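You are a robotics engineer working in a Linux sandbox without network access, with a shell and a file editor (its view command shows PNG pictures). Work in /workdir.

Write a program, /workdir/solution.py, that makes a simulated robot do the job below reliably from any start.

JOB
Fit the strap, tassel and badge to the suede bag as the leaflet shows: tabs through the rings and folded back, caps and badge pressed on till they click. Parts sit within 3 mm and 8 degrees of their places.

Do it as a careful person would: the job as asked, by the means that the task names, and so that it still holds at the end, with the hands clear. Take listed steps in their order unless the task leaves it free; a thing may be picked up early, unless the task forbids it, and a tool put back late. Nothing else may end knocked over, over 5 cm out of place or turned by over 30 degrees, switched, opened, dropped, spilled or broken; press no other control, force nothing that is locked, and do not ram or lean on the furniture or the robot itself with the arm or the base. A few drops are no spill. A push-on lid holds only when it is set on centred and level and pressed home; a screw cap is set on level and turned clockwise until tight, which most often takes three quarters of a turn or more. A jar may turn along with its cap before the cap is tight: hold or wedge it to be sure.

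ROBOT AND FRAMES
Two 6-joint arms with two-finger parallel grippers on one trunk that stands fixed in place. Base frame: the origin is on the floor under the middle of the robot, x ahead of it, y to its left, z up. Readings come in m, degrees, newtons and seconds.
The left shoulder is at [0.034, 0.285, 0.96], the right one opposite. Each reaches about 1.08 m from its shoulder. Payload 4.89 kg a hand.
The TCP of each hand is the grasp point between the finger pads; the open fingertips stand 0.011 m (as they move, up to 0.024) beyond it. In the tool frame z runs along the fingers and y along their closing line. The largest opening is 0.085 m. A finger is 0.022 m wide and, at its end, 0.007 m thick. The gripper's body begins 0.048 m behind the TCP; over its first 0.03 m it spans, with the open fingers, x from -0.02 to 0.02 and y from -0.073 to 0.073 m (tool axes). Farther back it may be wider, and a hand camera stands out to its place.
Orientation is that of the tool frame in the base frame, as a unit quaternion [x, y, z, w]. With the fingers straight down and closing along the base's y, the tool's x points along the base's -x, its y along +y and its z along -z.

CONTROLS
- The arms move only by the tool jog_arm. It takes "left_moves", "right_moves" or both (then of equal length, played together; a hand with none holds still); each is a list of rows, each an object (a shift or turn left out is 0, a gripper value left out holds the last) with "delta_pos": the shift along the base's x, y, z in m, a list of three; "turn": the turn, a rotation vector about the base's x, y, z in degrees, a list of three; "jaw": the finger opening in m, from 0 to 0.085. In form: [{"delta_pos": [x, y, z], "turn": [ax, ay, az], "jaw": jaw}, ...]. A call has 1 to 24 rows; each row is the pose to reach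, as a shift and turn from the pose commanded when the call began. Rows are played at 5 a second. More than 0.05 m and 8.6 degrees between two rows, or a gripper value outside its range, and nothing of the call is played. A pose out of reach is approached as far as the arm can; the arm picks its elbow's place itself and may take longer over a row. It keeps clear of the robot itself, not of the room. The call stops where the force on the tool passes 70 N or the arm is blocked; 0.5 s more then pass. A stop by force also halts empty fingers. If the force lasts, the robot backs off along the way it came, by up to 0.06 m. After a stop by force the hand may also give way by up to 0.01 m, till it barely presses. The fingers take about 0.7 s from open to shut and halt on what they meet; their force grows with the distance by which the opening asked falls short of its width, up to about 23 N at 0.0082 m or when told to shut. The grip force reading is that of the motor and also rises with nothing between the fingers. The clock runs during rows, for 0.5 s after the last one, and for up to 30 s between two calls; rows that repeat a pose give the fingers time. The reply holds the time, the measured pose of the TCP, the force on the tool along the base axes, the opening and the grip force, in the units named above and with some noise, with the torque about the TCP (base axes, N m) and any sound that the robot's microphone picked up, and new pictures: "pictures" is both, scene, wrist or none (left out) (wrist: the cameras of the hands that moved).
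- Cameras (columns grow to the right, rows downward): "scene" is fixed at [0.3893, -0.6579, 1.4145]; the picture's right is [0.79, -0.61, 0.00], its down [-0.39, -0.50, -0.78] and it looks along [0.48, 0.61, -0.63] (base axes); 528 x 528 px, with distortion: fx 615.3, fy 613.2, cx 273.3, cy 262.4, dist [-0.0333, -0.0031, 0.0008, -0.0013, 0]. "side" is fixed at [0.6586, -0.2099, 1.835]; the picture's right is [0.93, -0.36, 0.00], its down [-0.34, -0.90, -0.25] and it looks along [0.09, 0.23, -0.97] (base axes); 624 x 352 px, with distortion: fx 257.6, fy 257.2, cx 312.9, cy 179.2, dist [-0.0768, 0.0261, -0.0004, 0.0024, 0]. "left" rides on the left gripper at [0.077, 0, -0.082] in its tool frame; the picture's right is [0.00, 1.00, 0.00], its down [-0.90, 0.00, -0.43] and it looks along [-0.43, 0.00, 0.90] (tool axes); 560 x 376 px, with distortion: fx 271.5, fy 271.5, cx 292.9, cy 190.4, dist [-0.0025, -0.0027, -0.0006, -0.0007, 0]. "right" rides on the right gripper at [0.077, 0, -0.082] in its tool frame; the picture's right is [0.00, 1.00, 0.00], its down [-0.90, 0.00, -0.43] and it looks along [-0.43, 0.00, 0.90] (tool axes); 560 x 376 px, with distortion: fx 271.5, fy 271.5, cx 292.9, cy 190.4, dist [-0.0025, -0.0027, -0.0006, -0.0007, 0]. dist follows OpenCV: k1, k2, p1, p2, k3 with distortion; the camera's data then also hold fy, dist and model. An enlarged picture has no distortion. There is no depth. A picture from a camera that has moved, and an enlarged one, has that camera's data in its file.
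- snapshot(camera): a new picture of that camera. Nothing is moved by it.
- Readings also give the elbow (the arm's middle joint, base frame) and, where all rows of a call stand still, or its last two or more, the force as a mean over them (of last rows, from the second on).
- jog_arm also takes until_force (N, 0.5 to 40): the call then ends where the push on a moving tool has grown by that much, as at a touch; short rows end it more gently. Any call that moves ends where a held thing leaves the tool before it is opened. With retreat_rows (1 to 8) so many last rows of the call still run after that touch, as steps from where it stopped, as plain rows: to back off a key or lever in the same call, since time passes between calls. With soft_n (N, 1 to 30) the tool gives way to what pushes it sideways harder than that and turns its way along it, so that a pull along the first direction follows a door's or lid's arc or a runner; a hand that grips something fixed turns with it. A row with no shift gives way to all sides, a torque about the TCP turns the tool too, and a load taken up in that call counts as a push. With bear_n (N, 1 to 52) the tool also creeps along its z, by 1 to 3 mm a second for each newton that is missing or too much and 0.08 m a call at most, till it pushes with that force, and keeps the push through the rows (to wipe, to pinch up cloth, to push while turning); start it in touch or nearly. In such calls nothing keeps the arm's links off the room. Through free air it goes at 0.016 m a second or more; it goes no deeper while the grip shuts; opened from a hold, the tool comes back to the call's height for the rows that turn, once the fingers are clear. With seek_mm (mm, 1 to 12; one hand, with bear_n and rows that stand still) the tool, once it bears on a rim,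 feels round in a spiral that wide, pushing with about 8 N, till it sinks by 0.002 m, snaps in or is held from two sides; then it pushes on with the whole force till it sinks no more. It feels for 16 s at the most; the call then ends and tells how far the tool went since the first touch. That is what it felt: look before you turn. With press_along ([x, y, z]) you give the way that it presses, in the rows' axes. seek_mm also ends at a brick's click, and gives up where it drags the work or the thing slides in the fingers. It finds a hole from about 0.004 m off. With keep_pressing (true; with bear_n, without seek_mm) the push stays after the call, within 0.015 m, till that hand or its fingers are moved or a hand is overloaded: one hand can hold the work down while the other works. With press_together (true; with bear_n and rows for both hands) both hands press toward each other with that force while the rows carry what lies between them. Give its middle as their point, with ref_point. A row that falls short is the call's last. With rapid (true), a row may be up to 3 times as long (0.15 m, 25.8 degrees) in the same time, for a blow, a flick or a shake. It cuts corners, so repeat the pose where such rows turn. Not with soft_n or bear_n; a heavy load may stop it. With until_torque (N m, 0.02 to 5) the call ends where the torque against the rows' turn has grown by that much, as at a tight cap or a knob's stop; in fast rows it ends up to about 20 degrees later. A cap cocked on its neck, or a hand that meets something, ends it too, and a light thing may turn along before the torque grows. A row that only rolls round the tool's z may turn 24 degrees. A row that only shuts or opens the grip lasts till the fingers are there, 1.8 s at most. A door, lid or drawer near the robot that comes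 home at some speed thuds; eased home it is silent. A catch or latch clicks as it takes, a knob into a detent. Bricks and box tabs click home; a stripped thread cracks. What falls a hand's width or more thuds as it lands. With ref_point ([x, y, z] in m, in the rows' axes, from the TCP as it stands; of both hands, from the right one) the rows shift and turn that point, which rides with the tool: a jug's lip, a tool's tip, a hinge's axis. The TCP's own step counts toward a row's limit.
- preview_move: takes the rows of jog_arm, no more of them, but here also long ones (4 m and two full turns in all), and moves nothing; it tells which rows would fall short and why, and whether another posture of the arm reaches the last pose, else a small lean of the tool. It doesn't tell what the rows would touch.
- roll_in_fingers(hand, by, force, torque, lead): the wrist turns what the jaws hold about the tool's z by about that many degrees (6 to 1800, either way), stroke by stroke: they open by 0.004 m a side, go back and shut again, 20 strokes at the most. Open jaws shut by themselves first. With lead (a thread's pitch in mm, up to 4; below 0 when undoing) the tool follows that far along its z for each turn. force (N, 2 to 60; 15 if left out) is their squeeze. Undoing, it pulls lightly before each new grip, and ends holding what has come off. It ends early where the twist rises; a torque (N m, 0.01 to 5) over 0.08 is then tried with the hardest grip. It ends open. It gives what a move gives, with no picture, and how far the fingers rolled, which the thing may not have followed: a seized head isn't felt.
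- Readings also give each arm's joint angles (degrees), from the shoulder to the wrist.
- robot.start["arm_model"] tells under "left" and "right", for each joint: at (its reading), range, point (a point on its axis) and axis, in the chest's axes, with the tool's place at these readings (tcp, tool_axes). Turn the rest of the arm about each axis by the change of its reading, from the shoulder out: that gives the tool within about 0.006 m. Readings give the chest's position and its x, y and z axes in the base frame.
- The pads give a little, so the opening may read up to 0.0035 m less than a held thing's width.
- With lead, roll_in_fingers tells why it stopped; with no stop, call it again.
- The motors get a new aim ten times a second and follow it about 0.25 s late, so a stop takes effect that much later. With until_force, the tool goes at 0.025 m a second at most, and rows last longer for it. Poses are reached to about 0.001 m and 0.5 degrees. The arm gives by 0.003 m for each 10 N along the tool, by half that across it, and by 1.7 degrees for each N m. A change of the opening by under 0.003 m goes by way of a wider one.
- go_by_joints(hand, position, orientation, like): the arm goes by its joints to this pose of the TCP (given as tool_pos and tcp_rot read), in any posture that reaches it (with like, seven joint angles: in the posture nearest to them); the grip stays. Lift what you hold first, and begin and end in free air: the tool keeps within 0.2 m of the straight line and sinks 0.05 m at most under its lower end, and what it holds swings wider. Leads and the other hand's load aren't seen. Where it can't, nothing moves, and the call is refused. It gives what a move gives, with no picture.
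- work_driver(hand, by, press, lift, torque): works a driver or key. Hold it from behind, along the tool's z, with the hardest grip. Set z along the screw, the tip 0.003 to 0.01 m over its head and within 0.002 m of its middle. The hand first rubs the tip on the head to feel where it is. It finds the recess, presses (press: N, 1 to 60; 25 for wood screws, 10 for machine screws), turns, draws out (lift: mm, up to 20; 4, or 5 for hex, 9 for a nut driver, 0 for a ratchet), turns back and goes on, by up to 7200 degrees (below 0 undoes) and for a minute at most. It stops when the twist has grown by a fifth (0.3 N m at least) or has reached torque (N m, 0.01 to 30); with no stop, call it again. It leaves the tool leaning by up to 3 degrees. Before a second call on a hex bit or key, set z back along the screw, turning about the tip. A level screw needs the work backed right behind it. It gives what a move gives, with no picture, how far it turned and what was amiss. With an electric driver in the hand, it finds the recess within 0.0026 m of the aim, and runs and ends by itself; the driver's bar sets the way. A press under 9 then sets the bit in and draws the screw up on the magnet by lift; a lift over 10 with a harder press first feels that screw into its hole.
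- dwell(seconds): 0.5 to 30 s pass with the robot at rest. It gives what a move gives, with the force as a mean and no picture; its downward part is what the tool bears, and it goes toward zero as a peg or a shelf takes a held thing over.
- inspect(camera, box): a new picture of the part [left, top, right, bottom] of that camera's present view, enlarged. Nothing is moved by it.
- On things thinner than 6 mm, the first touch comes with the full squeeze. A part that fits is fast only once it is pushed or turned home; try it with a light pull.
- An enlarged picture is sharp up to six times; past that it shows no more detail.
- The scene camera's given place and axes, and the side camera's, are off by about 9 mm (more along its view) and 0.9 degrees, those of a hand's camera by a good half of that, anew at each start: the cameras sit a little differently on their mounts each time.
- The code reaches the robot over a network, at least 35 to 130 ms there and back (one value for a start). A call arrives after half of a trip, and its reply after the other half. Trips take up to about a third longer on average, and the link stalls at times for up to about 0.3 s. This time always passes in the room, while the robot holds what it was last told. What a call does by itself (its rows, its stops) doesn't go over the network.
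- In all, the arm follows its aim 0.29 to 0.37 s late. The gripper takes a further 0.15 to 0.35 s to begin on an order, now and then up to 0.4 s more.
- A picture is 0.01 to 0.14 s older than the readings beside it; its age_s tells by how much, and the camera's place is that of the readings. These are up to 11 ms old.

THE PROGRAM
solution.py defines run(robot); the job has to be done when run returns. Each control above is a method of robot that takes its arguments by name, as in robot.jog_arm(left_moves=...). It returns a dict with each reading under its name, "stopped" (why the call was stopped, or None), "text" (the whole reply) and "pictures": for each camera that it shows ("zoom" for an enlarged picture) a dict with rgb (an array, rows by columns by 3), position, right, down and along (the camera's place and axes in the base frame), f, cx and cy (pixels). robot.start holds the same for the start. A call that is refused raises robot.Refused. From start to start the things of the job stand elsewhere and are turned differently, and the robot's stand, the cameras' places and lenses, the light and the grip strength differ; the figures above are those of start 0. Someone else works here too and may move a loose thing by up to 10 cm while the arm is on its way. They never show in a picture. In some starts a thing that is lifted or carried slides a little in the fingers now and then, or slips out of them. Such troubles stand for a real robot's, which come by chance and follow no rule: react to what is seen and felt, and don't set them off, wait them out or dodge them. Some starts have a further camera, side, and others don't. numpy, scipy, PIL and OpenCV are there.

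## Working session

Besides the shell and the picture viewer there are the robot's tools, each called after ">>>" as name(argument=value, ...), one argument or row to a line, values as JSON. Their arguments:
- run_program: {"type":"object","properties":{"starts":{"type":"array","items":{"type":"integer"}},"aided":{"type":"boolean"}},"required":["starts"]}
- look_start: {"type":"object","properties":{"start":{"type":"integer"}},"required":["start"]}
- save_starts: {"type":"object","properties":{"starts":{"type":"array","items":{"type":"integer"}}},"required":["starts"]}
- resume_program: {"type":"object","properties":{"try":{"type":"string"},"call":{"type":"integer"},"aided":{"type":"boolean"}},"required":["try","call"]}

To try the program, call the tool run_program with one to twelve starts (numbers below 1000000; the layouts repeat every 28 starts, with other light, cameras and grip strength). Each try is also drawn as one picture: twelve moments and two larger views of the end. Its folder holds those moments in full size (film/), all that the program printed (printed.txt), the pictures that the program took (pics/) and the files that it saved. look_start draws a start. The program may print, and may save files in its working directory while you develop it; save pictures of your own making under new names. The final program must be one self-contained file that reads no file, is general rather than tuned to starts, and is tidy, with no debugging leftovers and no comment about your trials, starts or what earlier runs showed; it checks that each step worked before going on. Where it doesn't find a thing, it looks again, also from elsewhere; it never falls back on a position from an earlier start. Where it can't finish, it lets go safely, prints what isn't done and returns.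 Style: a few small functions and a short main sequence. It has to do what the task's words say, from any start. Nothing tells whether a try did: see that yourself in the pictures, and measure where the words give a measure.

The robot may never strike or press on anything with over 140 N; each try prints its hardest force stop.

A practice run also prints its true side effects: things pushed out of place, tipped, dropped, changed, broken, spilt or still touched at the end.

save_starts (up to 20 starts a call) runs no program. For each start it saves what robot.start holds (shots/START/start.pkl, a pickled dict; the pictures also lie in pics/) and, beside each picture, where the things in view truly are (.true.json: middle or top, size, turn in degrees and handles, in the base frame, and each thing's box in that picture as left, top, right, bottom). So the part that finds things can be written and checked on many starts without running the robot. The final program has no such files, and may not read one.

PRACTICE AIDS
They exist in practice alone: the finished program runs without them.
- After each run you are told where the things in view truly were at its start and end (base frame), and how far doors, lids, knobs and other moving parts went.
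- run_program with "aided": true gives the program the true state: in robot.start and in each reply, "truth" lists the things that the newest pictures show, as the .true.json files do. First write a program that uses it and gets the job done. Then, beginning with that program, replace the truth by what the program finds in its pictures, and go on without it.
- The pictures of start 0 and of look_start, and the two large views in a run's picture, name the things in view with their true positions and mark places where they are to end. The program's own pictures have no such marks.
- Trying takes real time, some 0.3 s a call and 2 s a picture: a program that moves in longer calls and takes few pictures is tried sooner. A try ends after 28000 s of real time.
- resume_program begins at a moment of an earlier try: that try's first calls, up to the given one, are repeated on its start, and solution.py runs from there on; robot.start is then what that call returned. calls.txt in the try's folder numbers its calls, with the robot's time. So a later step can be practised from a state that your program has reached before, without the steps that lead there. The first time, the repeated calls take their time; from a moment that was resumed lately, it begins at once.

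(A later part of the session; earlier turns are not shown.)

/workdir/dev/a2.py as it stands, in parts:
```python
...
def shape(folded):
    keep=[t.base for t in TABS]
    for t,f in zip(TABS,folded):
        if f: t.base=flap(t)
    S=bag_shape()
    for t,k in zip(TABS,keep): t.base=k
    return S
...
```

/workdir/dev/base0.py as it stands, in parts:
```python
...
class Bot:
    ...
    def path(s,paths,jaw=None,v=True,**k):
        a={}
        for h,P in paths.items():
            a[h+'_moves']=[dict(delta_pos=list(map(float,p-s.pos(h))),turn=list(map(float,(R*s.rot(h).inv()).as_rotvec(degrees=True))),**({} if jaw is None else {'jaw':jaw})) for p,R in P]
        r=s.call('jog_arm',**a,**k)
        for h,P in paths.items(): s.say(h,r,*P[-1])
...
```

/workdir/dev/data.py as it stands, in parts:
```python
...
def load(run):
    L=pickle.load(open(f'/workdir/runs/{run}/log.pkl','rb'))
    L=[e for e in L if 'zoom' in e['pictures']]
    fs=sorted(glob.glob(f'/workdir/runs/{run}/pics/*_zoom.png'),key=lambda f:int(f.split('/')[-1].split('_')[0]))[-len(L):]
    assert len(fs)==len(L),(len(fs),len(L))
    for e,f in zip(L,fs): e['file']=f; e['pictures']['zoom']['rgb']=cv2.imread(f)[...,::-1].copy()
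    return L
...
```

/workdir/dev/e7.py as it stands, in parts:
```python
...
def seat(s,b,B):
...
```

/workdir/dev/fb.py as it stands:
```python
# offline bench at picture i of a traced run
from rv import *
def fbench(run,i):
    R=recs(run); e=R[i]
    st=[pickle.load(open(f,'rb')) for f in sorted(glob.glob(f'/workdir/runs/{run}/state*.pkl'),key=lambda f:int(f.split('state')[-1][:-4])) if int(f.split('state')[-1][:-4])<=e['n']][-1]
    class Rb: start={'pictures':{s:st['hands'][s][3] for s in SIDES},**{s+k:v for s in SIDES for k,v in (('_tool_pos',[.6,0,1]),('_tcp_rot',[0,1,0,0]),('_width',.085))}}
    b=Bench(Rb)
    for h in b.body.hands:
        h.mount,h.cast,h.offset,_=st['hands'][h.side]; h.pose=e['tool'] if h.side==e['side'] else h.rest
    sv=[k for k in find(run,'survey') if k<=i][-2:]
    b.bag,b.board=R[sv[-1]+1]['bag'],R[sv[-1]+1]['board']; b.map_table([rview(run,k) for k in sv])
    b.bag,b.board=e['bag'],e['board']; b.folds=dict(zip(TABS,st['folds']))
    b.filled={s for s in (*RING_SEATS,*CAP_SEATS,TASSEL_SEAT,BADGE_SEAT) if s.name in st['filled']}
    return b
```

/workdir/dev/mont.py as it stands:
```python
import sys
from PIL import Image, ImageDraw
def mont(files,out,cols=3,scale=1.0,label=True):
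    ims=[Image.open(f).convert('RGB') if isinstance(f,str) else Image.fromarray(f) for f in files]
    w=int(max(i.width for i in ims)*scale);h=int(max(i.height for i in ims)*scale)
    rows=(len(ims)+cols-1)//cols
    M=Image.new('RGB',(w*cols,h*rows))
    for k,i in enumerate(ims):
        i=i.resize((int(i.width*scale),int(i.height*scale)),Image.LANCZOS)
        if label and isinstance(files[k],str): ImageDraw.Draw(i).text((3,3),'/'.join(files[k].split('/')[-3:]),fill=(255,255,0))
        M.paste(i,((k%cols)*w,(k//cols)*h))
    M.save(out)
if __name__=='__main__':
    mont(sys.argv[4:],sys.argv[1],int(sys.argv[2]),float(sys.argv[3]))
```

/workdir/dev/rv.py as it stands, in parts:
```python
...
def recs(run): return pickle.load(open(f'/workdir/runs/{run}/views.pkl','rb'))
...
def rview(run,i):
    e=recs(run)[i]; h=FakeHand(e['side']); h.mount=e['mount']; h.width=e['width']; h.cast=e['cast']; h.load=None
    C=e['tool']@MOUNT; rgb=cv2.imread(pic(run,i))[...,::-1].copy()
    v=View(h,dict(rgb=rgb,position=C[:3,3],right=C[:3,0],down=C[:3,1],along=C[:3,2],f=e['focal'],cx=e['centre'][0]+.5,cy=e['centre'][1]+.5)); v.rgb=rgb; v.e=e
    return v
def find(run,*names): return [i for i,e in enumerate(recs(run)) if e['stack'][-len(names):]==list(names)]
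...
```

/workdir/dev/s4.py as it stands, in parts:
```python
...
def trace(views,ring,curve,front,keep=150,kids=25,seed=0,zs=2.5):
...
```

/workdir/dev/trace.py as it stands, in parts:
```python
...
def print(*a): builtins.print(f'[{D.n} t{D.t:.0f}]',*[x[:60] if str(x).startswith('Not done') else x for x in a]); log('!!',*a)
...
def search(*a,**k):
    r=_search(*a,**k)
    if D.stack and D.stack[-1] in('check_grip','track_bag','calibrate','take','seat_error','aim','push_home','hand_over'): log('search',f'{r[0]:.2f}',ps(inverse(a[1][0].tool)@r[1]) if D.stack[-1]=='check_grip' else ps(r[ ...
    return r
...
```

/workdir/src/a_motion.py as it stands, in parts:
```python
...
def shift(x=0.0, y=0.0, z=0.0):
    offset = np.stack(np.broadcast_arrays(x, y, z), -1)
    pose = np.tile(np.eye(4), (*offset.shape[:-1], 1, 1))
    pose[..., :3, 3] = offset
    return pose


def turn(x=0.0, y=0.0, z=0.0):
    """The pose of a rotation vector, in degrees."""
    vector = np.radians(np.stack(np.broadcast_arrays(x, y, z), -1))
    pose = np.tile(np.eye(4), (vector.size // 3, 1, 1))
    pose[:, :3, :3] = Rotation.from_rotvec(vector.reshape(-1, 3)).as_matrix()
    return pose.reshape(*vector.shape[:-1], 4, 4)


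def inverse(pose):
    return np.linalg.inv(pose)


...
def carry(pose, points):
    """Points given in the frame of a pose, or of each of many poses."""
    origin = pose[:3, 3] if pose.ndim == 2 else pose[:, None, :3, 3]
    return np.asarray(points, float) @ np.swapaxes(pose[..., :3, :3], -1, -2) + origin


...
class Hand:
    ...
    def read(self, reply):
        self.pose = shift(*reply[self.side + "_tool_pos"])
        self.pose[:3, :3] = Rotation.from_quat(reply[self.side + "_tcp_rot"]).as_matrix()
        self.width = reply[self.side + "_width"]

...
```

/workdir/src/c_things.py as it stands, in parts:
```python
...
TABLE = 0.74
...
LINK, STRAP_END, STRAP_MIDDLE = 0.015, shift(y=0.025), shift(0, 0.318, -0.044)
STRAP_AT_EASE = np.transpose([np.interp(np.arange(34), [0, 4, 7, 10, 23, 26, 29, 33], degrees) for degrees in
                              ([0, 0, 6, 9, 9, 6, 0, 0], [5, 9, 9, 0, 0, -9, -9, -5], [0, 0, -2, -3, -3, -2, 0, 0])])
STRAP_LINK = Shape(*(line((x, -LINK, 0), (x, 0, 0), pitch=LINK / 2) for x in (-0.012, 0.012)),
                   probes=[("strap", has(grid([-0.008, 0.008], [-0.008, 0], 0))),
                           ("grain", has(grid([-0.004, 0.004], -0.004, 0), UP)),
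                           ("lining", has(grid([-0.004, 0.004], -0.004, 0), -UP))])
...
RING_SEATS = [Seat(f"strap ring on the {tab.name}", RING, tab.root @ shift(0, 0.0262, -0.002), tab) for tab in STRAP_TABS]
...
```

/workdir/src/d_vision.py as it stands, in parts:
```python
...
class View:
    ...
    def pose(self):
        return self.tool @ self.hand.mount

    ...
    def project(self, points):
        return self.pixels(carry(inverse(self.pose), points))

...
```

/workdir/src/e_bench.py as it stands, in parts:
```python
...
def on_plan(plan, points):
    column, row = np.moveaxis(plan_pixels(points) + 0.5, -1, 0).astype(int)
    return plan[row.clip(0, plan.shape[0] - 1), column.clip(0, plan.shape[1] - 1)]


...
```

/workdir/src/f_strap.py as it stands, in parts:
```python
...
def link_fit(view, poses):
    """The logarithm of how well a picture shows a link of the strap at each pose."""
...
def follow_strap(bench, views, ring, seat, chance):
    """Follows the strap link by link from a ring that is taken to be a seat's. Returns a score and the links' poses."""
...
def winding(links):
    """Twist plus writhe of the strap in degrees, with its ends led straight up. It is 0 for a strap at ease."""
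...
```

```bash
cd /workdir/dev; cat off.py | head -20; ls ../runs | tr '\n' ' ' | sed 's/_start/:/g' | tail -c 600; echo; grep -n "def heading" -A3 ../src/a_motion.py; grep -B14 "read_strap" ../runs/023_start39/trace.txt | grep -v "follow\|look" | head -20 | cut -c1-150; python - <<'E'
import pickle
R=pickle.load(open('/workdir/runs/023_start39/views.pkl','rb'))
for t in R[18]['truth']:
    if 'strap' in t['name']: print(t)
E
```

```text
# offline helpers
from data import *
globals().update(lib())
SIDES={'left':1,'right':-1}
class FakeHand:
    def __init__(s,side): s.side=side; s.offset=np.eye(4); s.mount=MOUNT.copy(); s.width=0.085; s.cast=np.zeros(2)
def mkview(e,hands):
    side=e['args']['camera']; h=hands[side]; h.width=e[side+'_width']; v=View(h,e['pictures']['zoom']); v.rgb=e['pictures']['zoom']['rgb']; v.e=e; return v
def tpose(t): return shift(*t['centre'])@turn(z=t['yaw'])
def things(e,n): return [t for t in e['truth'] if n in t['name']]
def tbag(e): return at_height(tpose(things(e,'bag')[0])@shift(y=-0.005),0)
def draw(v,items,scale=1,edges=False,mask=True):
    im=cv2.resize(v.rgb,None,fx=scale,fy=scale,interpolation=cv2.INTER_CUBIC)
    if mask:
        m=cv2.resize(np.uint8(v.clear),None,fx=scale,fy=scale,interpolation=0); im[cv2.morphologyEx(m,cv2.MORPH_GRADIENT,np.ones((2,2)))>0]=(0,255,255)
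    if edges:
        for p in v.places[:-1]: im[int((p[1]+.5)*scale),int((p[0]+.5)*scale)]=(255,255,0)
    for shape,pose in items:
        rim,shown,pl,wt,miss=v.match(shape,pose[None])
        for p,m in zip(v.pixels(rim[0][shown[0]]),miss[0][shown[0]]):
002:0 003:0 004:0 005:33 005:5 006:0 006:13 006:2 007:0 007:13 008:0 008:5 009:0 010:5 011:13 012:0 012:10 012:12 012:13 012:2 012:4 012:7 012:9 013:2 013:3 013:5 013:8 014:1 014:13 014:2 014:3 014:4 014:7 014:8 014:9 015:1 015:4 015:7 015:8 015:9 016:1 016:8 017:1 017:4 017:7 017:8 018:1 018:12 018:13 018:4 018:6 018:7 018:8 018:9 019:0 019:1 019:12 019:13 019:2 019:3 019:4 019:6 020:10 020:11 020:13 020:4 020:5 020:7 020:8 020:9 021:13 021:4 021:8 022:10 022:11 022:4 022:7 022:8 022:9 023:30 023:32 023:33 023:35 023:36 023:37 023:38 023:39 023:41 
75:def heading(pose):
76-    return bearing(pose[..., 1]) - 90
77-
78-
32 t59  fit_lying 0.524 (753.9 431.3 745.0)y-5.7t0 TRUE d(-0.9 0.7 -0.0)y-5.0t0
33 t59  fit_lying 0.571 (680.5 371.7 746.3)y44.3t14 TRUE d(-1.5 0.3 2.7)y45.0t17
35 t65   fit_lying 0.555 (752.4 432.0 745.0)y-4.9t0 TRUE d(0.6 -0.0 -0.0)y-5.0t0
35 t65  examine (752.4 432.0 745.0)y-4.9t0 
35 t65  ways_to_hold n=287 
41 t77  read_strap strap ring on the right-hand tab None TRUE L
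--
62 t112  fit_lying 0.517 (644.5 357.1 745.0)y-37.2t180 TRUE d(-2.5 -0.1 1.0)y143.0t180
64 t117   fit_lying 0.440 (643.4 357.0 745.0)y-36.1t180 TRUE d(-1.4 0.0 1.0)y143.0t180
66 t120   fit_lying 0.422 (642.5 355.8 745.0)y-36.3t180 TRUE d(-0.5 1.2 1.0)y143.0t180
66 t120  examine (642.5 355.8 745.0)y-36.3t180 
66 t120  ways_to_hold n=160 
72 t132  read_strap strap ring on the left-hand tab (-131, '(90.4 367.5 -53.9)') TRUE R
--
117 t214   seat_error (-0.0 -1.3 -0.0)y-0.5t10 TRUE ring (89.8 100.9 4.0)y2t12; ring (-90.5 101.2 4.0)y-1t13; left leat 48.4; middle le -0.3; right le
119 t215    search 0.49 (705.2 140.8 796.0)y-9.2t0
119 t215   track_bag  TRUE bag (-0.0 5.3 -21.0)y0t0
119 t215   measure_fold 48.000 TRUE left leat 48.4; middle le -0.3; right lea 51.8
119 t215   search 0.39 (632.2 253.7 801.0)y-9.7t10
119 t215  seat_error (0.0 -1.3 -0.0)y-0.6t10 TRUE ring (89.9 100.8 4.0)y2t12; ring (-90.4 101.1 4.0)y-1t13; left leat 48.4; middle le -0.3; right lea 
{'name': 'strap ring', 'centre': [0.753, 0.432, 0.745], 'size': [0.04, 0.068, 0.012], 'yaw': -5.0, 'tilt': 0, 'foot_top_z': [0.739, 0.751]}
{'name': 'strap ring', 'centre': [0.679, 0.372, 0.749], 'size': [0.04, 0.068, 0.012], 'yaw': 45.0, 'tilt': 17, 'foot_top_z': [0.737, 0.762]}
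{'name': 'looped shoulder strap', 'centre': [0.688, 0.521, 0.754], 'corners': [[0.66, 0.375, 0.746], [0.766, 0.447, 0.746], [0.737, 0.628, 0.766], [0.599, 0.504, 0.757]], 'top_z': 0.784, 'own_corners': [[0.766, 0.447, 0.746], [0.66, 0.375, 0.746], [0.676, 0.391, 0.753], [0.742, 0.449, 0.745]], 'lies_open': 1.0}
```

```bash
cd /workdir/dev; cat > sc.py <<'E'
# strap reading cases
from rv import *
import re,os
def cases():
    out=[]
    for run in sorted(d for d in os.listdir('../runs') if d[:3]>='020'):
        if not os.path.exists(f'../runs/{run}/views.pkl'): continue
        L=open(f'../runs/{run}/trace.txt').read().split('\n'); ii=find(run,'read_strap'); k=0; last=None
        for l in L:
            if ' examine (' in l or ' search 0.' in l: last=l
            if 'read_strap' in l:
                x,y,z,yaw,t=map(float,re.search(r'\((\S+) (\S+) (\S+)\)y(\S+?)t(\d+)',last).groups())
                P=shift(x/1e3,y/1e3,z/1e3)@turn(z=yaw)@(turn(y=180) if t>160 else turn(x=-t) if 'search' in last else np.eye(4))
                idx=ii[3*k:3*k+3]; k+=1
                T=[t for i in idx for t in recs(run)[i]['truth'] if 'own_corners' in t]
                if not T or ('examine' in last and 15<t<165): continue
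                C=np.array(T[-1]['own_corners']); j=np.linalg.norm(C-carry(P,(0,.02,0)),axis=1).argmin(); who='LRRL'[j]
                out.append(dict(run=run,idx=idx,P=P,who=who,end=C[[1,2] if who=='L' else [0,3]].mean(0),hung='search' in last))
    return out
if __name__=='__main__':
    C=cases(); print(len(C)); pickle.dump(C,open('/tmp/sc.pkl','wb'))
E
python sc.py; cat > sc2.py <<'E'
from rv import *
import time, multiprocessing as mp
C=pickle.load(open('/tmp/sc.pkl','rb'))
G=follow_strap.__globals__
if len(sys.argv)>1 and sys.argv[1]!='-': exec(open(sys.argv[1]).read(),G)
sel=eval(sys.argv[2]) if len(sys.argv)>2 else range(len(C))
def go(k):
    c=C[k]; b=fbench(c['run'],c['idx'][0]); V=[rview(c['run'],i) for i in c['idx']]
    ch=np.random.default_rng(0); r=[]; t0=time.time()
    good=[s for s in RING_SEATS if ('left' in s.name)==(c['who']=='L')][0]; bad=[s for s in RING_SEATS if s is not good][0]
    for s in (good,good,bad):
        sc,links=G['follow_strap'](b,V,c['P'],s,ch); r.append((sc,np.linalg.norm(links[-1,:3,3]-c['end'])<0.045,winding(links),links))
    return k,r,time.time()-t0
if __name__=='__main__':
    res=list(mp.Pool(2).imap(go,sel)); pickle.dump(res,open('/tmp/sc2.pkl','wb')); n=m=w=0; o=[]
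    for k,r,t in res:
        best=max(r[:2],key=lambda x:x[0]); n+=best[1]; m+=r[0][1]+r[1][1]; w+=best[0]>r[2][0]
        if not (r[0][1] and r[1][1] and best[0]>r[2][0] and best[0]>0.42): o.append(f'{k}:'+' '.join(f'{a:.2f}'+(f'/{c:.0f}' if b else 'X') for a,b,c,_ in r))
    print(' | '.join(o)); print('ok',n,'of',len(res),'single',m/2,'ident',w,'time',np.mean([t for _,_,t in res])/3)
E
time python sc2.py
```

```text
127multiprocessing.pool.RemoteTraceback: 
"""
Traceback (most recent call last):
  File "/workdir/dev/sc2.py", line 8, in go
    c=C[k]; b=fbench(c['run'],c['idx'][0]); V=[rview(c['run'],i) for i in c['idx']]
              ^^^^^^
NameError: name 'fbench' is not defined. Did you mean: 'Bench'?
"""

The above exception was the direct cause of the following exception:

Traceback (most recent call last):
  File "/workdir/dev/sc2.py", line 15, in <module>
    res=list(mp.Pool(2).imap(go,sel)); pickle.dump(res,open('/tmp/sc2.pkl','wb')); n=m=w=0; o=[]
NameError: name 'fbench' is not defined

real	0m0.446s
user	0m0.587s
sys	0m0.083s
```

```bash
cd /workdir/dev; sed -i 's/^from rv import \*/from fb import */' sc2.py; time OMP_NUM_THREADS=1 OPENBLAS_NUM_THREADS=1 python sc2.py; cp /tmp/sc2.pkl /tmp/sc2_base.pkl
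```

```text
1:0.48/-78 0.33X 0.31X | 2:0.40/-36 0.32X 0.24X | 3:0.38/-64 0.40/-53 0.26X | 4:0.34X 0.32X 0.30X | 5:0.19X 0.24X 0.23X | 7:0.21X 0.19X 0.35/-92 | 8:0.28X 0.24X 0.25X | 13:0.49X 0.50/244 0.29X | 14:0.30X 0.29X 0.28X | 15:0.23X 0.21X 0.37X | 22:0.42/286 0.40X 0.27/-825 | 24:0.43X 0.49/-1 0.40X | 28:0.52/-56 0.34X 0.25X | 35:0.36X 0.36X 0.31X | 40:0.34X 0.43/-45 0.26X | 41:0.35X 0.46/-50 0.19X | 46:0.36/186 0.25X 0.26X | 47:0.32X 0.32X 0.26X | 55:0.42/-4 0.36/-3 0.21X | 64:0.46/9 0.20X 0.27X | 67:0.20X 0.20X 0.36X | 68:0.20X 0.24X 0.31X | 75:0.28X 0.31X 0.31X | 78:0.40/-2 0.39/-3 0.33/30 | 83:0.25X 0.24X 0.22X | 84:0.30X 0.31X 0.28X | 98:0.29X 0.30X 0.40/-74 | 103:0.27X 0.36X 0.28X | 104:0.20X 0.17X 0.25X | 105:0.27X 0.26X 0.30X | 106:0.22X 0.20X 0.15X | 107:0.26X 0.28X 0.28X | 108:0.39/179 0.25X 0.24X | 109:0.32X 0.31X 0.25X | 110:0.22X 0.23X 0.26X | 111:0.41/-375 0.22X 0.30X | 115:0.33X 0.32X 0.24X | 116:0.20X 0.23X 0.27X | 117:0.22X 0.25X 0.28X | 118:0.01X 0.21X 0.25X | 119:0.33X 0.33X 0.31X | 120:0.25X 0.24X 0.35/-6
ok 100 of 127 single 50.0 ident 114 time 0.9857652950787482
real	3m34.520s
user	6m55.002s
sys	0m2.845s
```

```bash
cd /workdir/dev; sed -i 's/m+=r\[0\]\[1\]+r\[1\]\[1\]/m+=int(r[0][1])+int(r[1][1])/' sc2.py; cat > sc3.py <<'E'
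from fb import *
C=pickle.load(open('/tmp/sc.pkl','rb')); R={k:r for k,r,t in pickle.load(open('/tmp/sc2.pkl','rb'))}
ims=[]
for k in eval(sys.argv[1]):
    c=C[k]; v=rview(c['run'],c['idx'][int(sys.argv[2]) if len(sys.argv)>2 else 1]); im=cv2.resize(v.rgb,None,fx=2,fy=2,interpolation=cv2.INTER_CUBIC)
    links=max(R[k][:2],key=lambda x:x[0])[3]
    for x,col in((-.012,(255,255,0)),(.012,(0,255,255))):
        for p in v.project(carry(links,(x,0,0))): cv2.circle(im,tuple(int(q) for q in (p+.5)*2),1,col,-1)
    T=[t for i in c['idx'] for t in recs(c['run'])[i]['truth'] if 'own_corners' in t][-1]
    m=v.project(np.array(T['centre']))*2
    im=cv2.getRectSubPix(im,(440,400),tuple(map(float,m))); cv2.putText(im,f'{k} {c["run"]}',(3,14),0,.5,(255,255,0)); ims.append(im)
while len(ims)%4: ims.append(0*ims[0])
cv2.imwrite('../v/a.png',np.vstack([np.hstack(ims[i:i+4]) for i in range(0,len(ims),4)])[...,::-1])
E
python sc3.py "[4,5,14,35,47,75,83,98,103,105,108,109]"
```

```text
Traceback (most recent call last):
  File "/workdir/dev/sc3.py", line 8, in <module>
    for p in v.project(carry(links,(x,0,0))): cv2.circle(im,tuple(int(q) for q in (p+.5)*2),1,col,-1)
                                                            ~~~~~^^^^^^^^^^^^^^^^^^^^^^^^^^
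  File "/workdir/dev/sc3.py", line 8, in <genexpr>
    for p in v.project(carry(links,(x,0,0))): cv2.circle(im,tuple(int(q) for q in (p+.5)*2),1,col,-1)
                                                                  ~~~^^^
TypeError: only length-1 arrays can be converted to Python scalars
```

```bash
cd /workdir/dev; sed -i 's/carry(links,(x,0,0)))/carry(links,(x,0,0)).reshape(-1,3))/' sc3.py; python sc3.py "[4,5,14,35,47,75,83,98,103,105,108,109]"
```

```text
(no output)
```

View /workdir/v/a.png

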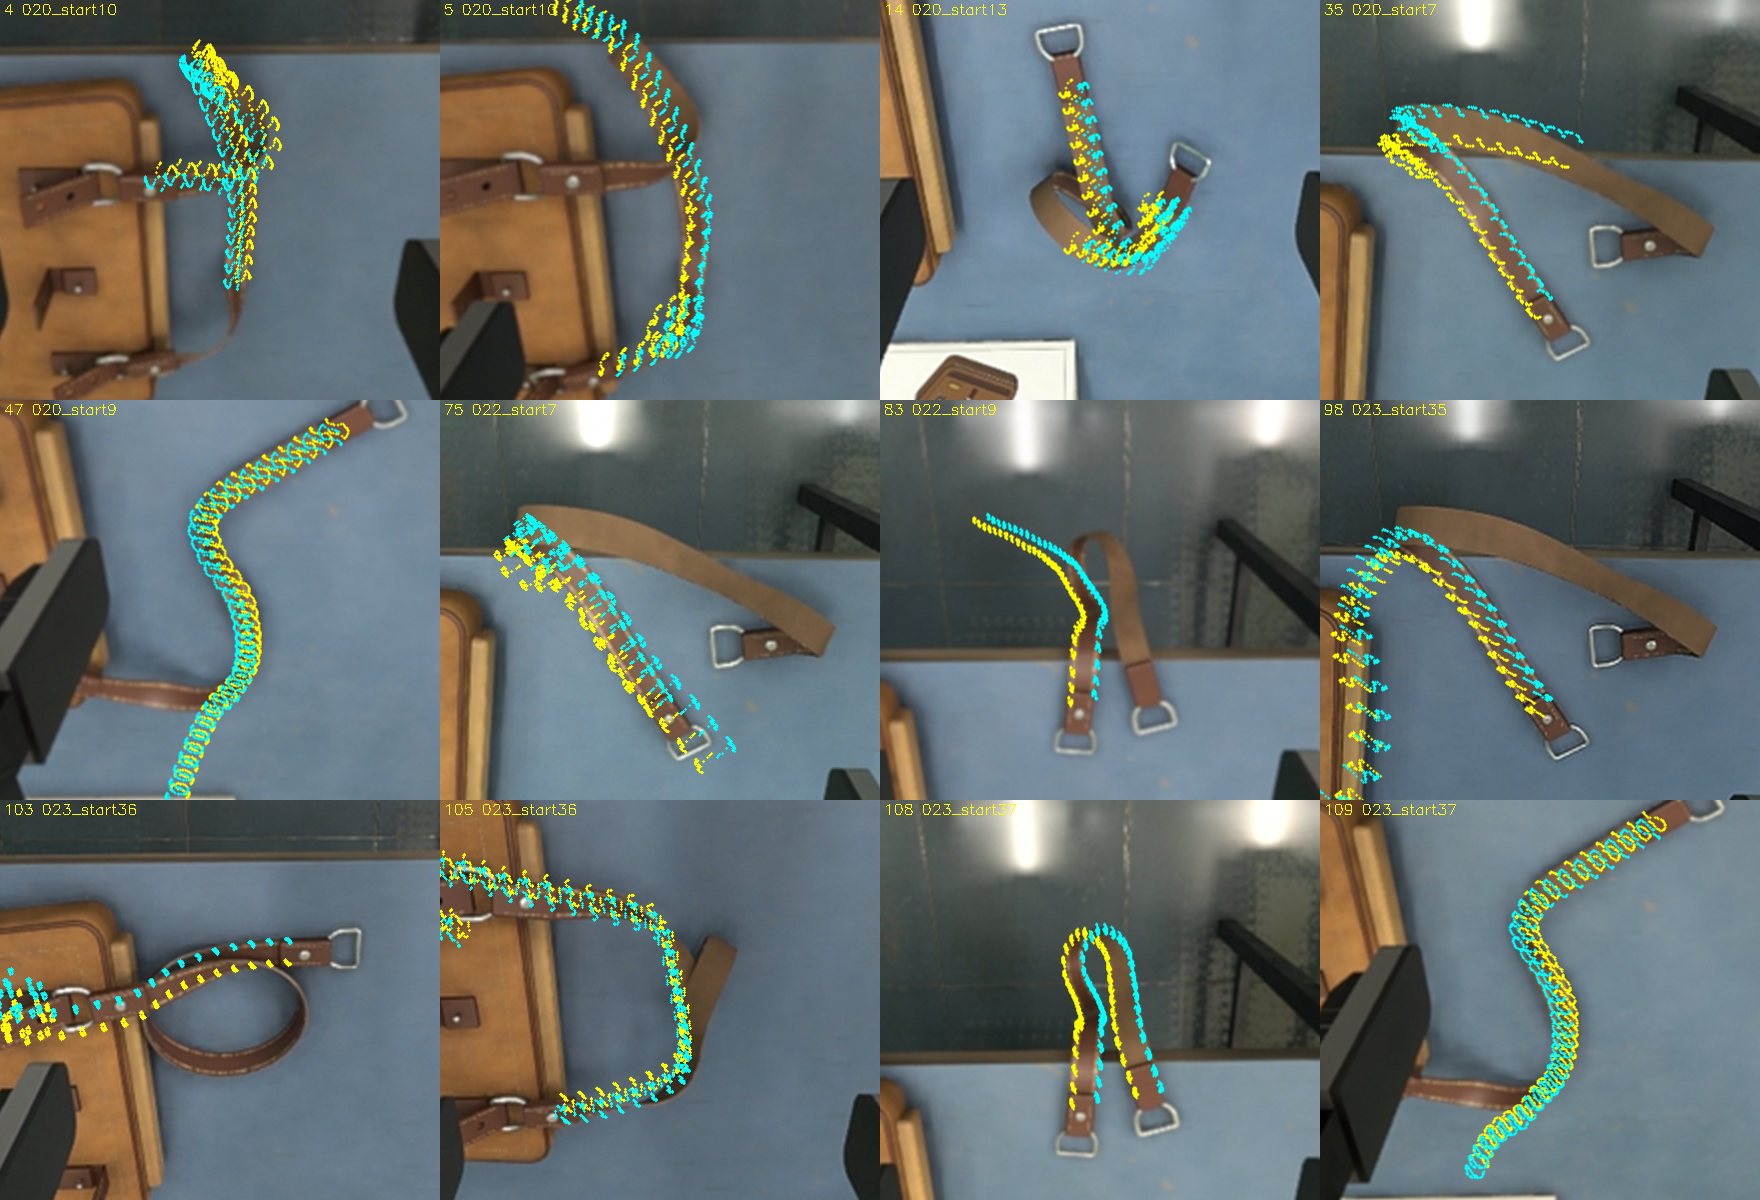

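```bash
cd /workdir/dev; sed -i 's/carry(links,(x,0,0)).reshape/carry(links,[(x,0,0)]).reshape/' sc3.py; cat > /tmp/f1.py <<'E'
import os
PP=eval('dict(N=3000,K=150,T=0.15,J=(14,6.5,2.5),pen=0.04,soft=(250,50,18),cell=0,per=1,mem=(0.8,0.5,0))|dict('+os.environ.get('PP','')+')')
def follow_strap(bench, views, ring, seat, chance):
    side = -np.sign(seat.pose[0, 3])
    chains, scores, strains = (ring @ STRAP_END)[None, None], np.zeros(1), np.zeros((1, 3))
    for at_ease in STRAP_AT_EASE * (1, side, side):
        parents = chance.integers(len(chains), size=PP['N'])
        changes = chance.laplace(size=(len(parents), 3))
        strains = strains[parents] * PP['mem'] + changes * PP['J']
        half_turns = turn(*(at_ease + strains).T / 2)
        links = chains[parents, -1] @ half_turns @ shift(y=LINK)
        borders = carry(links, STRAP_LINK.place)
        sunk = np.max((TABLE - borders[..., 2]).clip(0) * on_plan(bench.table, borders - (0.015, 0, 0)), 1)
        scores = (scores[parents] + np.mean([link_fit(view, links) for view in views], 0) - 100 * sunk
                  - PP['pen'] * np.abs(changes).sum(1) - np.sum((strains / PP['soft']) ** 2, 1))
        order = np.argsort(PP['T'] * chance.gumbel(size=len(scores)) - scores)
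        if PP['cell']:
            keys = np.round(np.hstack([links[order,:3,3]/PP['cell'], links[order,:3,0]*PP['per'], links[order,:3,1]*PP['per']]))
            order = order[np.sort(np.unique(keys, axis=0, return_index=True)[1])]
        kept = order[:PP['K']]
        chains = np.concatenate([chains[parents[kept]], (links @ half_turns)[kept, None]], 1)
        scores, strains = scores[kept], strains[kept]
    return np.exp(scores.max() / len(STRAP_AT_EASE)), chains[scores.argmax()]
E
cat > sc.sh <<'E'
export OMP_NUM_THREADS=1 OPENBLAS_NUM_THREADS=1
for p in "$@"; do echo "$p"; PP="$p" python sc2.py ${F:-/tmp/f1.py} "[1,2,4,5,13,14,22,24,28,35,40,46,47,64,75,83,98,103,104,105,108,109,110,111,119,120]" | tail -${T:-1}; done
E
time sh sc.sh "" "T=0.5" "cell=0.004,per=2,T=0" "cell=0.008,per=1.5,T=0" "J=(20,9,3.5)"
```

```text
ok 11 of 26 single 5.5 ident 20 time 0.9441622465084761
T=0.5
ok 17 of 26 single 13.5 ident 24 time 0.9560506680072883
cell=0.004,per=2,T=0
ok 19 of 26 single 15.0 ident 23 time 1.1464340564532158
cell=0.008,per=1.5,T=0
ok 10 of 26 single 8.0 ident 21 time 1.0525025465549567
J=(20,9,3.5)
ok 22 of 26 single 17.0 ident 24 time 0.9238627568269387
real	3m43.736s
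user	7m8.035s
sys	0m3.182s
```

```bash
cd /workdir/dev; time sh sc.sh "J=(20,9,3.5),T=0.5" "J=(20,9,3.5),cell=0.003,per=3,T=0" "J=(26,11,4),T=0.4"; T=2 sh sc.sh "J=(20,9,3.5),T=0.5,N=9000,K=400"
```

```text
J=(20,9,3.5),T=0.5
ok 17 of 26 single 16.5 ident 23 time 0.9271909304154224
J=(20,9,3.5),cell=0.003,per=3,T=0
ok 20 of 26 single 19.5 ident 25 time 1.0330930398060725
J=(26,11,4),T=0.4
ok 18 of 26 single 17.5 ident 24 time 0.8997290959725013
J=(20,9,3.5),T=0.5,N=9000,K=400
2:0.35X 0.41/-35 0.27X | 4:0.41/-45 0.41/-57 0.32X | 5:0.31/-13 0.32/-5 0.27X | 14:0.31/2007 0.30X 0.33/23 | 24:0.46/-9 0.42X 0.39X | 46:0.37/194 0.32/203 0.26X | 83:0.36/166 0.35/179 0.22X | 103:0.35X 0.35X 0.36X | 104:0.23X 0.24X 0.27X | 105:0.34X 0.27X 0.34X | 108:0.37/204 0.38/170 0.23X | 110:0.30X 0.31/-7 0.33X | 119:0.30X 0.23X 0.30X | 120:0.45X 0.46/-44 0.40X
ok 22 of 26 single 19.5 ident 21 time 2.6014221600997143
real	2m7.232s
user	4m8.013s
sys	0m1.818s
```

```bash
cd /workdir/dev; cat > /tmp/f2.py <<'E'
import os
PP=eval('dict(N=3000,K=150,J=(20,9,3.5),pen=0.04,soft=(250,50,18),cell=0.003,per=3,mem=(0.8,0.5,0),guide=0,bagw=0,rounds=1,shr=0.35)|dict('+os.environ.get('PP','')+')')
def follow_strap(bench, views, ring, seat, chance):
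    side = -np.sign(seat.pose[0, 3])
    chains, scores, strains = (ring @ STRAP_END)[None, None], np.zeros(1), np.zeros((1, 3))
    for at_ease in STRAP_AT_EASE * (1, side, side):
        parents = chance.integers(len(chains), size=PP['N'])
        changes = chance.laplace(size=(len(parents), 3))
        for rnd in range(PP['rounds']):
            if rnd:
                pick=np.resize(kept,PP['N']); parents=parents[pick]; changes=changes[pick]+PP['shr']*chance.normal(size=changes.shape)
            bent = strains[parents] * PP['mem'] + changes * PP['J']
            half_turns = turn(*(at_ease + bent).T / 2)
            links = chains[parents, -1] @ half_turns @ shift(y=LINK)
            borders = carry(links, STRAP_LINK.place)
            sunk = np.max((TABLE - borders[..., 2]).clip(0) * on_plan(bench.table, borders - (0.015, 0, 0)), 1)
            q=carry(inverse(bench.bag),links[:,:3,3]); onbag=(np.abs(q[:,:2])<(0.15,0.11)).all(1)&(q[:,2]<0.02)
            totals = (scores[parents] + np.mean([link_fit(view, links) for view in views], 0) - 100 * sunk - PP['bagw']*onbag
                      - PP['pen'] * np.abs(changes).sum(1) - np.sum((bent / PP['soft']) ** 2, 1))
            if bench.end is not None: totals-=PP['guide']*(np.linalg.norm(links[:,:3,3]-bench.end,axis=1)-0.03-LINK*(34-chains.shape[1])).clip(0)
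            order = np.argsort(-totals)
            keys = np.round(np.hstack([links[order,:3,3]/PP['cell'], links[order,:3,0]*PP['per'], links[order,:3,1]*PP['per']]))
            kept = order[np.sort(np.unique(keys, axis=0, return_index=True)[1])][:PP['K']]
        chains = np.concatenate([chains[parents[kept]], (links @ half_turns)[kept, None]], 1)
        scores, strains = totals[kept], bent[kept]
    return np.exp(scores.max() / len(STRAP_AT_EASE)), chains[scores.argmax()]
E
sed -i "s/    ch=np.random/    b.end=c['end'] if c['end'][2]>0.785 else None; ch=np.random/" sc2.py; grep -n "^BAG\|^def.*bag" ../src/c_things.py; time F=/tmp/f2.py T=2 sh sc.sh "guide=30,bagw=1" "guide=30,bagw=1,rounds=2,K=300" "guide=30,bagw=1,N=6000,K=300"
```

```text
49:def bag_shape():
93:BAG = bag_shape()
94:BAG_CORNERS = np.array([(side * x, y, 0) for side in (1, -1) for x, y in
guide=30,bagw=1
2:0.22/-36 0.39/-32 0.19X | 4:0.41/-50 0.40/-55 0.28/-230 | 5:0.41/-28 0.41/2 0.24X | 13:0.47/228 0.47X 0.35X | 14:0.31/1008 0.29X 0.31/812 | 22:0.41/289 0.40/285 0.28/-1801 | 46:0.32/189 0.34/206 0.26/72 | 83:0.34/99 0.35/163 0.23X | 103:0.33/40 0.34/776 0.33/-7 | 104:0.37/674 0.15X 0.23X | 105:0.22X 0.36/700 0.25/-1111 | 108:0.35/172 0.35/127 0.22X | 119:0.19X 0.24X 0.21X
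ok 25 of 26 single 23.0 ident 25 time 0.9852971052512145
guide=30,bagw=1,rounds=2,K=300
2:0.41/-17 0.40/-33 0.19X | 4:0.41/-49 0.41/-52 0.12X | 14:0.32X 0.32X 0.37X | 46:0.35/185 0.36/186 0.24X | 83:0.36/189 0.37/147 0.25X | 103:0.32/372 0.34X 0.34/307 | 104:0.37/673 0.25X 0.26X | 105:0.17X 0.22X 0.27X | 108:0.37/177 0.37/205 0.24X | 119:0.26/214 0.20X 0.22X
ok 23 of 26 single 22.5 ident 23 time 1.9181728790967894
guide=30,bagw=1,N=6000,K=300
2:0.40/-53 0.39/-34 0.13X | 4:0.40/-47 0.40/-41 0.19X | 14:0.37X 0.31X 0.23X | 46:0.35/138 0.35/194 0.23X | 83:0.36/142 0.35/177 0.21X | 103:0.32/1152 0.32/49 0.34/-1488 | 104:0.18/-244 0.17X 0.23/-482 | 105:0.28/307 0.23/767 0.29/-1028 | 108:0.37/202 0.35/173 0.23X | 119:0.21X 0.27X 0.21X
ok 24 of 26 single 23.5 ident 23 time 1.8658314973880084
real	3m20.983s
user	6m35.623s
sys	0m1.803s
```

```bash
cd /workdir/dev; python - <<'E'
s=open('/tmp/f2.py').read()
s=s.replace("guide=0,bagw=0,","guide=30,bagw=1,ov=0,ovr=0.015,").replace("            order = np.argsort(-totals)","            totals-=PP['ov']*(np.linalg.norm(chains[:,:-2,:3,3][parents]-links[:,None,:3,3],axis=-1)<PP['ovr']).any(1)\n            order = np.argsort(-totals)")
open('/tmp/f2.py','w').write(s)
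E
sed -i 's/"\[1,2,4.*\]"/"${S:-[2,4,5,13,14,15,22,46,83,103,104,105,106,107,115,116,117,118,119]}"/' sc.sh; time F=/tmp/f2.py T=2 sh sc.sh "ov=0.7,N=6000,K=300" "ov=0.7,N=6000,K=300,soft=(250,35,14)" "ov=0.5,N=12000,K=600,soft=(250,35,14),cell=0.004,per=2.5"
```

```text
ov=0.7,N=6000,K=300
2:0.40/-31 0.38/-43 0.29/-202 | 4:0.41/-60 0.40/-52 0.29/-200 | 14:0.30X 0.31X 0.24X | 15:0.33/-474 0.41/-585 0.38X | 22:0.39/265 0.41/254 0.23/-244 | 46:0.35/138 0.35/194 0.23X | 83:0.36/142 0.35/177 0.23X | 103:0.29/128 0.30X 0.29/-282 | 104:0.18/-237 0.16X 0.21X | 105:0.27/292 0.27/687 0.30/-166 | 106:0.32/643 0.18X 0.21X | 107:0.24X 0.30/686 0.31X | 115:0.29/608 0.30/634 0.23X | 116:0.28/446 0.30/333 0.22X | 117:0.23/-363 0.25/-359 0.23X | 118:0.27/-343 0.17X 0.22X | 119:0.23/605 0.25/747 0.26/384
ok 17 of 19 single 15.5 ident 15 time 1.970853759531389
ov=0.7,N=6000,K=300,soft=(250,35,14)
2:0.36/-42 0.37/-46 0.16X | 4:0.39/-44 0.39/-28 0.29/-230 | 5:0.40/-8 0.41/-11 0.17X | 14:0.38/-310 0.28X 0.34/-97 | 15:0.31X 0.31/-487 0.37/-573 | 22:0.38/280 0.39/322 0.23X | 46:0.32/269 0.32/225 0.22X | 83:0.33/125 0.26/217 0.27/97 | 103:0.28X 0.29/439 0.28X | 104:0.20X 0.15X 0.18/484 | 105:0.24/359 0.23/487 0.30/551 | 106:0.14X 0.16X 0.22/229 | 107:0.25/595 0.15X 0.31/400 | 115:0.27X 0.30/-345 0.24/73 | 116:0.25/-196 0.23X 0.25/-115 | 117:0.25/-361 0.24/-366 0.24/91 | 118:0.23X 0.24/-184 0.30/60 | 119:0.25/-591 0.18X 0.28/340
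ok 17 of 19 single 13.0 ident 12 time 2.055554272835715
ov=0.5,N=12000,K=600,soft=(250,35,14),cell=0.004,per=2.5
2:0.33/-37 0.34/-68 0.24/-387 | 4:0.37/-34 0.36/-48 0.27/-238 | 5:0.38/-18 0.40/-20 0.19/-43 | 13:0.44X 0.42X 0.33X | 14:0.30X 0.28X 0.29X | 15:0.42/-581 0.39/-551 0.37/-575 | 22:0.37/331 0.38/290 0.29/501 | 46:0.32/212 0.32X 0.26X | 83:0.33/179 0.33/173 0.28/38 | 103:0.29/-333 0.29/-336 0.29/-8 | 104:0.29/645 0.30/636 0.28/56 | 105:0.24/112 0.22/220 0.30/390 | 106:0.23/-288 0.29/427 0.29/360 | 107:0.23/-327 0.24/-325 0.27/-124 | 115:0.28/332 0.28/329 0.28/277 | 116:0.26X 0.27/71 0.21X | 117:0.24/-412 0.23X 0.25/373 | 118:0.25/-196 0.29/419 0.22/-230 | 119:0.24/-373 0.26/-279 0.26X
ok 17 of 19 single 15.5 ident 16 time 4.439700712237442
real	4m22.718s
user	8m18.926s
sys	0m2.349s
```

```bash
cd /workdir; cat src/f_finding.py
```

```text
# ---------------------------------------------------------------- finding the bag

FLAT, LOOSE, FREE = (0.01, 0.01, 0.00003, 0, 0, 10), (0.01, 0.01, 0.003, 6, 6, 10), (0.02, 0.02, 0.02, 3, 3, 5)
LEAST_LIKENESS, SURE_LIKENESS = 0.3, 0.44


def find_flat(shape, views, colour, z):
    """The likeness and pose of a large thing that lies level with its top at height z."""
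    cells = CELLS[::8, ::8] + (z - TABLE) * UP
    plan = cv2.GaussianBlur(colour_plan(views, colour, cells).clip(0), (0, 0), 3)
    peaks = plan == ndimage.maximum_filter(plan, 7)
    middles = cells[peaks][np.argsort(-plan[peaks])[:3]]
    seeds = scattered(every(shift(*middles.T), turn(z=np.arange(0, 360, 12))), 0.06, 0.015)
    seeds = seeds[np.argsort(-colour_likeness(shape, views, seeds))[:200]]
    score, pose = max((search(shape, [view], seeds, (0.02, 0.02, 0.005, 0.5, 0.5, 10), 0.012, 0.001) for view in views),
                      key=lambda fit: fit[0] * likeness(shape, views, fit[1], 0.01)[0])
    return score, shift(*pose[:2, 3], z) @ turn(z=heading(pose))


def balance_colours(view):
    """Takes the camera's colour cast from the table."""
    view.hand.cast = np.median(view.tints[(view.colour("table") > 0.15) & (view.tints[..., 0] < 0)], 0) - COLOURS["table"][:2]
    view.maps.clear()


def survey(bench):
    """Overlooks the table with both hands, and finds the bag and the board."""
    park(bench, bench.body.hands)
    views = [hand.look() for hand in bench.body.hands]
    for view in views:
        balance_colours(view)
    for hand in (*bench.body.hands, None):
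        bag_score, bag = find_flat(BAG, views, "suede", BAG_TOP)
        board_score, board = find_flat(BOARD, views, "wood", BOARD_TOP)
        if min(bag_score, board_score) > LEAST_LIKENESS:
            bench.bag, bench.board = bag, board
            bench.map_table(views)
            return
        if hand:
            hand.move(shift(0.05, -0.25 * hand.sign) @ hand.rest)
            views.append(hand.look())
            park(bench, [hand])
    raise Setback("the bag or the board is not to be seen")


def calibrate(bench, hand):
    """Learns how the camera sits on the hand, from views of the bag with the wrist rolled three ways."""
    views, fits = [], []
    for roll, lean in ((-120, 0), (0, 20), (120, 0)):
        travel(bench, hand, viewpoint(bench, hand, carry(bench.bag, (0, 0.02, 0)), 0.14, roll, lean), WIDEST)
        views.append(hand.look())
        fits.append(search(BAG, views[-1:], scattered(bench.bag, 0.016, 0.008, [-0.008, 0, 0.008]), FREE, 0.006, 0.0004))
    edges = [view.match(BAG, pose[None]) for view, (_, pose) in zip(views, fits)]
    points = [carry(inverse(pose) @ view.pose, rim[0]) for view, (_, pose), (rim, *_) in zip(views, fits, edges)]

    def poses(values):
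        return MOUNT @ shift(*values[:3] / 100) @ turn(*values[3:6]), bench.bag @ shift(*values[6:8] / 10) @ turn(z=10 * values[8])

    def misses(values):
        mount, bag = poses(values)
        return np.concatenate([values, *(
            (np.sum(planes * carry(inverse(view.tool @ mount) @ bag, rim), -1) * weights / 0.001)[shown & (miss < 0.0006)]
            for view, rim, (_, shown, planes, weights, miss) in zip(views, points, edges))])

    before = hand.mount
    hand.mount, bag = poses(least_squares(misses, np.zeros(9)).x)
    if min(likeness(BAG, [view], bag, 0.0005)[0] / max(score, 0.4) for view, (score, _) in zip(views, fits)) < 0.75:
        hand.mount = before
        raise Setback("the views of the bag do not agree")
    bench.bag = bag


def track_bag(bench, view):
    """Brings the bag's pose and the folds of its tabs up to date."""
    seeds = scattered(bench.bag @ turn(z=[-3, 0, 3]), 0.01, 0.002)
    score, pose = search(BAG, [view], seeds, (0.01, 0.01, 0, 0, 0, 3), 0.002, 0.0004)
    if score < 0.8 * LEAST_LIKENESS:
        raise Setback("the bag is not where it was")
    bench.bag = pose


def measure_fold(bench, view, tab):
    """By how many degrees a tab that is not yet folded leans over."""
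    folds = np.arange(-28, 66.0)
    expected = 1 - np.abs(folds - bench.folds[tab]) / 160
    bench.folds[tab] = folds[np.argmax(expected * likeness(tab.shape, [view], bench.bag @ tab.blade(folds), 0.0005))]
    return bench.folds[tab]


# ---------------------------------------------------------------- finding parts

def size_of(part):
    return 2 * np.linalg.norm(part.hull, axis=1).max()


def lying_poses(part, points, rests):
    """For each point of the ground, the poses in which a part may lie over it."""
    yaws = turn(z=np.arange(0, 360, 45 if part is CAP else 18))
    return every(shift(*np.transpose(points)), yaws, rests, inverse(part.heart))


def passing_through(plan):
    """How much of what a plan shows runs on to both sides of each cell, as a strap does but at its ends."""
    offsets = CELL * np.mgrid[-22:23, -22:23]
    radius = np.hypot(*offsets) + 1e-9
    band = 1.0 * (np.abs(radius - 0.037) < 0.007)
    total, *lopsided = (cv2.filter2D(plan, -1, kernel) for kernel in (band, *(band * offsets / radius)))
    return total - np.hypot(*lopsided)


def look_past_fitted(bench, hand, *focus):
    """A view in which the parts that are fitted already are blanked out."""
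    view = hand.look(*focus)
    for seat in bench.filled:
        view.blank_out(carry(bench.bag @ seat.pose, 1.15 * seat.part.hull))
    return view


def is_hung(bench, part, pose):
    return any(gap(pose @ inverse(seat.pose) @ seat.tab.root, bench.bag @ seat.tab.root) < 0.025
               for seat in bench.filled if seat.part is part and seat.tab)


def spots(bench, view, part):
    """Points of the ground where a picture may show a loose part, the likeliest first."""
    cells = np.dstack([CELLS[..., :2], bench.ground()])
    on_bag = cells[..., 2] > RAIL_TOP + 0.01
    plans = [colour_plan([view], part.colour, cells + 0.007 * UP, hulls) for hulls in ([], bench.bag_hulls())]
    plan = cv2.GaussianBlur(np.where(on_bag, *plans).clip(0), (0, 0), 1.7)
    plan -= cv2.morphologyEx(plan, cv2.MORPH_OPEN, np.ones((17, 17)))
    plan *= bench.table & (bench.tall < TABLE + 0.01) & (CELLS[..., 0] < 1.1)
    if part is CAP:
        plan *= widened(colour_plan([view], "red", cells + 0.007 * UP), 0.008) < 0.5
    if part is RING:
        fill_hull(plan, plan_pixels(carry(bench.bag, grid([-0.165, 0.165], [-0.12, 0.09], 0))), 0)
    ridge = (plan > 0.12) & (plan > 0.9 * widened(plan, 0.006))
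    if part is RING:
        plan /= 1 + (passing_through(plan * (plan > 0.08) * ~on_bag) / 8).clip(0, 4)
    points = thinned(cells[ridge][np.argsort(-plan[ridge])], 0.007)[:240]
    if not len(points):
        return points
    scores = likeness(part.shape, [view], lying_poses(part, points, part.rests), 0.002).reshape(len(points), -1).max(1)
    return points[np.argsort(-scores * np.sqrt(on_plan(plan, points)) / (1 + on_plan(on_bag, points)))]


def thinned(points, spacing):
    chosen = []
    while len(points):
        chosen.append(points[0])
        points = beyond(points, points[0], spacing)
    return np.reshape(chosen, (-1, 3))


def beyond(points, middle, radius):
    return points[np.linalg.norm((points - middle)[:, :2], axis=1) > radius]


def sharpness(view, point):
    """How closely the edges of a picture can be expected to fit."""
    return max(0.0002, np.linalg.norm(view.pose[:3, 3] - point) / view.focal)


def refit(part, views, poses, freedom, spread=0.003):
    """The likeness and pose of a part that lies about as given."""
    seeds = scattered(poses, spread, 0.0015)
    return search(part.shape, views, seeds, freedom, 0.0015, sharpness(views[-1], seeds[0, :3, 3]))


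def evidence(part, views, fit):
    """A fit counts for more, the more of the part's outline it accounts for."""
    score, pose = fit
    return score * np.sqrt(sum(view.match(part.shape, pose[None])[1].sum() for view in views))


def fit_lying(part, views, points):
    """The likeness and pose of a part that lies in any way over one of some points of the ground."""
    fits = []
    for rest in part.rests:
        rough = search(part.shape, views, lying_poses(part, points, rest), FLAT, 0.003, 0.001)[1]
        reverse = shift(*rough[:3, 3]) @ turn(z=180) @ shift(*-rough[:3, 3]) @ rough
        fits += [refit(part, views, pose, FLAT) for pose in (rough, reverse)]
    fits.sort(key=lambda fit: -evidence(part, views, fit))
    if part is CAP:
        return fits[0]
    skews = turn(*grid([-10, 0, 10], [-18, 0, 18], [-8, 0, 8]).T)
    askew = max((refit(part, views, every(pose, skews), LOOSE, 0.0015) for _, pose in fits[:2 * len(views)]),
                key=lambda fit: evidence(part, views, fit))
    return askew if askew[0] > 1.15 * fits[0][0] else fits[0]


def sightings(bench, hand, part, wanted):
    """The poses of so many loose parts of a kind as the hand's camera shows from where it is."""
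    points, fits = spots(bench, look_past_fitted(bench, hand), part), []
    for dud in bench.duds:
        points = beyond(points, dud, 0.012)
    for rank in range(6):
        if not len(points) or sum(score > SURE_LIKENESS * 0.85 ** rank for score, _ in fits) >= wanted:
            break
        near = points[np.linalg.norm(points - points[0], axis=1) < 0.45 * size_of(part)]
        score, pose = fit_lying(part, [look_past_fitted(bench, hand, points[0], 0.03 + 1.5 * size_of(part))], near)
        points = beyond(points, points[0], 0.005 + 0.25 * size_of(part))
        if score > 0.8 * LEAST_LIKENESS and all(gap(pose, other) > 0.3 * size_of(part) for _, other in fits):
            points = beyond(points, (pose @ part.heart)[:3, 3], 0.01 + 0.25 * size_of(part))
            fits.append((score * 0.85 ** rank, pose))
    return [pose for _, pose in sorted(fits, key=lambda fit: -fit[0])[:wanted]]


def lookouts(bench, part):
    """The hands and poses from which to look for a part, the most promising first."""
    if bench.lead:
        hand, point = bench.lead
        yield hand, viewpoint(bench, hand, point, 0.1)
    for hand in [bench.body.left] if part is RING else bench.body.hands[::-1]:
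        yield hand, hand.rest
        for x, y, lean in ((0.74, 0.1, 5), (0.74, 0.56, 5), (0.88, 0.3, 10)):
            yield hand, shift(x, y * hand.sign, 1.08) @ pointing(0, lean)


def close_views(bench, hand, part, pose):
    """Yields a growing list of close views of a part, each from another side."""
    views, roll = [], hand.roll(hand.pose)
    while True:
        travel(bench, hand, viewpoint(bench, hand, pose[:3, 3], 0.07 + 0.4 * size_of(part), roll), 0.06)
        views.append(look_past_fitted(bench, hand, pose[:3, 3], 0.035 + size_of(part)))
        yield views
        roll = hand.roll(hand.pose) - np.copysign(90, hand.roll(hand.pose))


def examine(bench, hand, part, pose):
    """The pose of a part as close views show it, or None; one is enough if it plainly lies face up."""
    heart = (pose @ part.heart)[:3, 3]
    points = heart + grid([-0.005, 0, 0.005], [-0.005, 0, 0.005], 0)
    points[:, 2] = on_plan(bench.ground(), points)
    for views in close_views(bench, hand, part, pose):
        score, pose = fit_lying(part, views, points)
        if score < 0.4 * len(views) * LEAST_LIKENESS or is_hung(bench, part, pose):
            bench.duds.append(heart)
            return None
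        if len(views) > 1 or (tilt(pose) < 1 and score > SURE_LIKENESS):
            bench.lead = hand, heart
            return pose


def locate(bench, part):
    """A hand that sees a loose part of a kind, and how that part lies. Of the two rings, one that lies face up goes first."""
    for hand, lookout in lookouts(bench, part):
        travel(bench, hand, lookout, WIDEST)
        poses = sightings(bench, hand, part, 2 if part is RING and not bench.filled else 1)
        for rough in sorted(poses, key=lambda pose: tilt(pose) // 60):
            pose = examine(bench, hand, part, rough)
            if pose is not None:
                return hand, pose
    bench.duds.clear()
    raise Astray(f"no loose {part.name} is to be seen")
```

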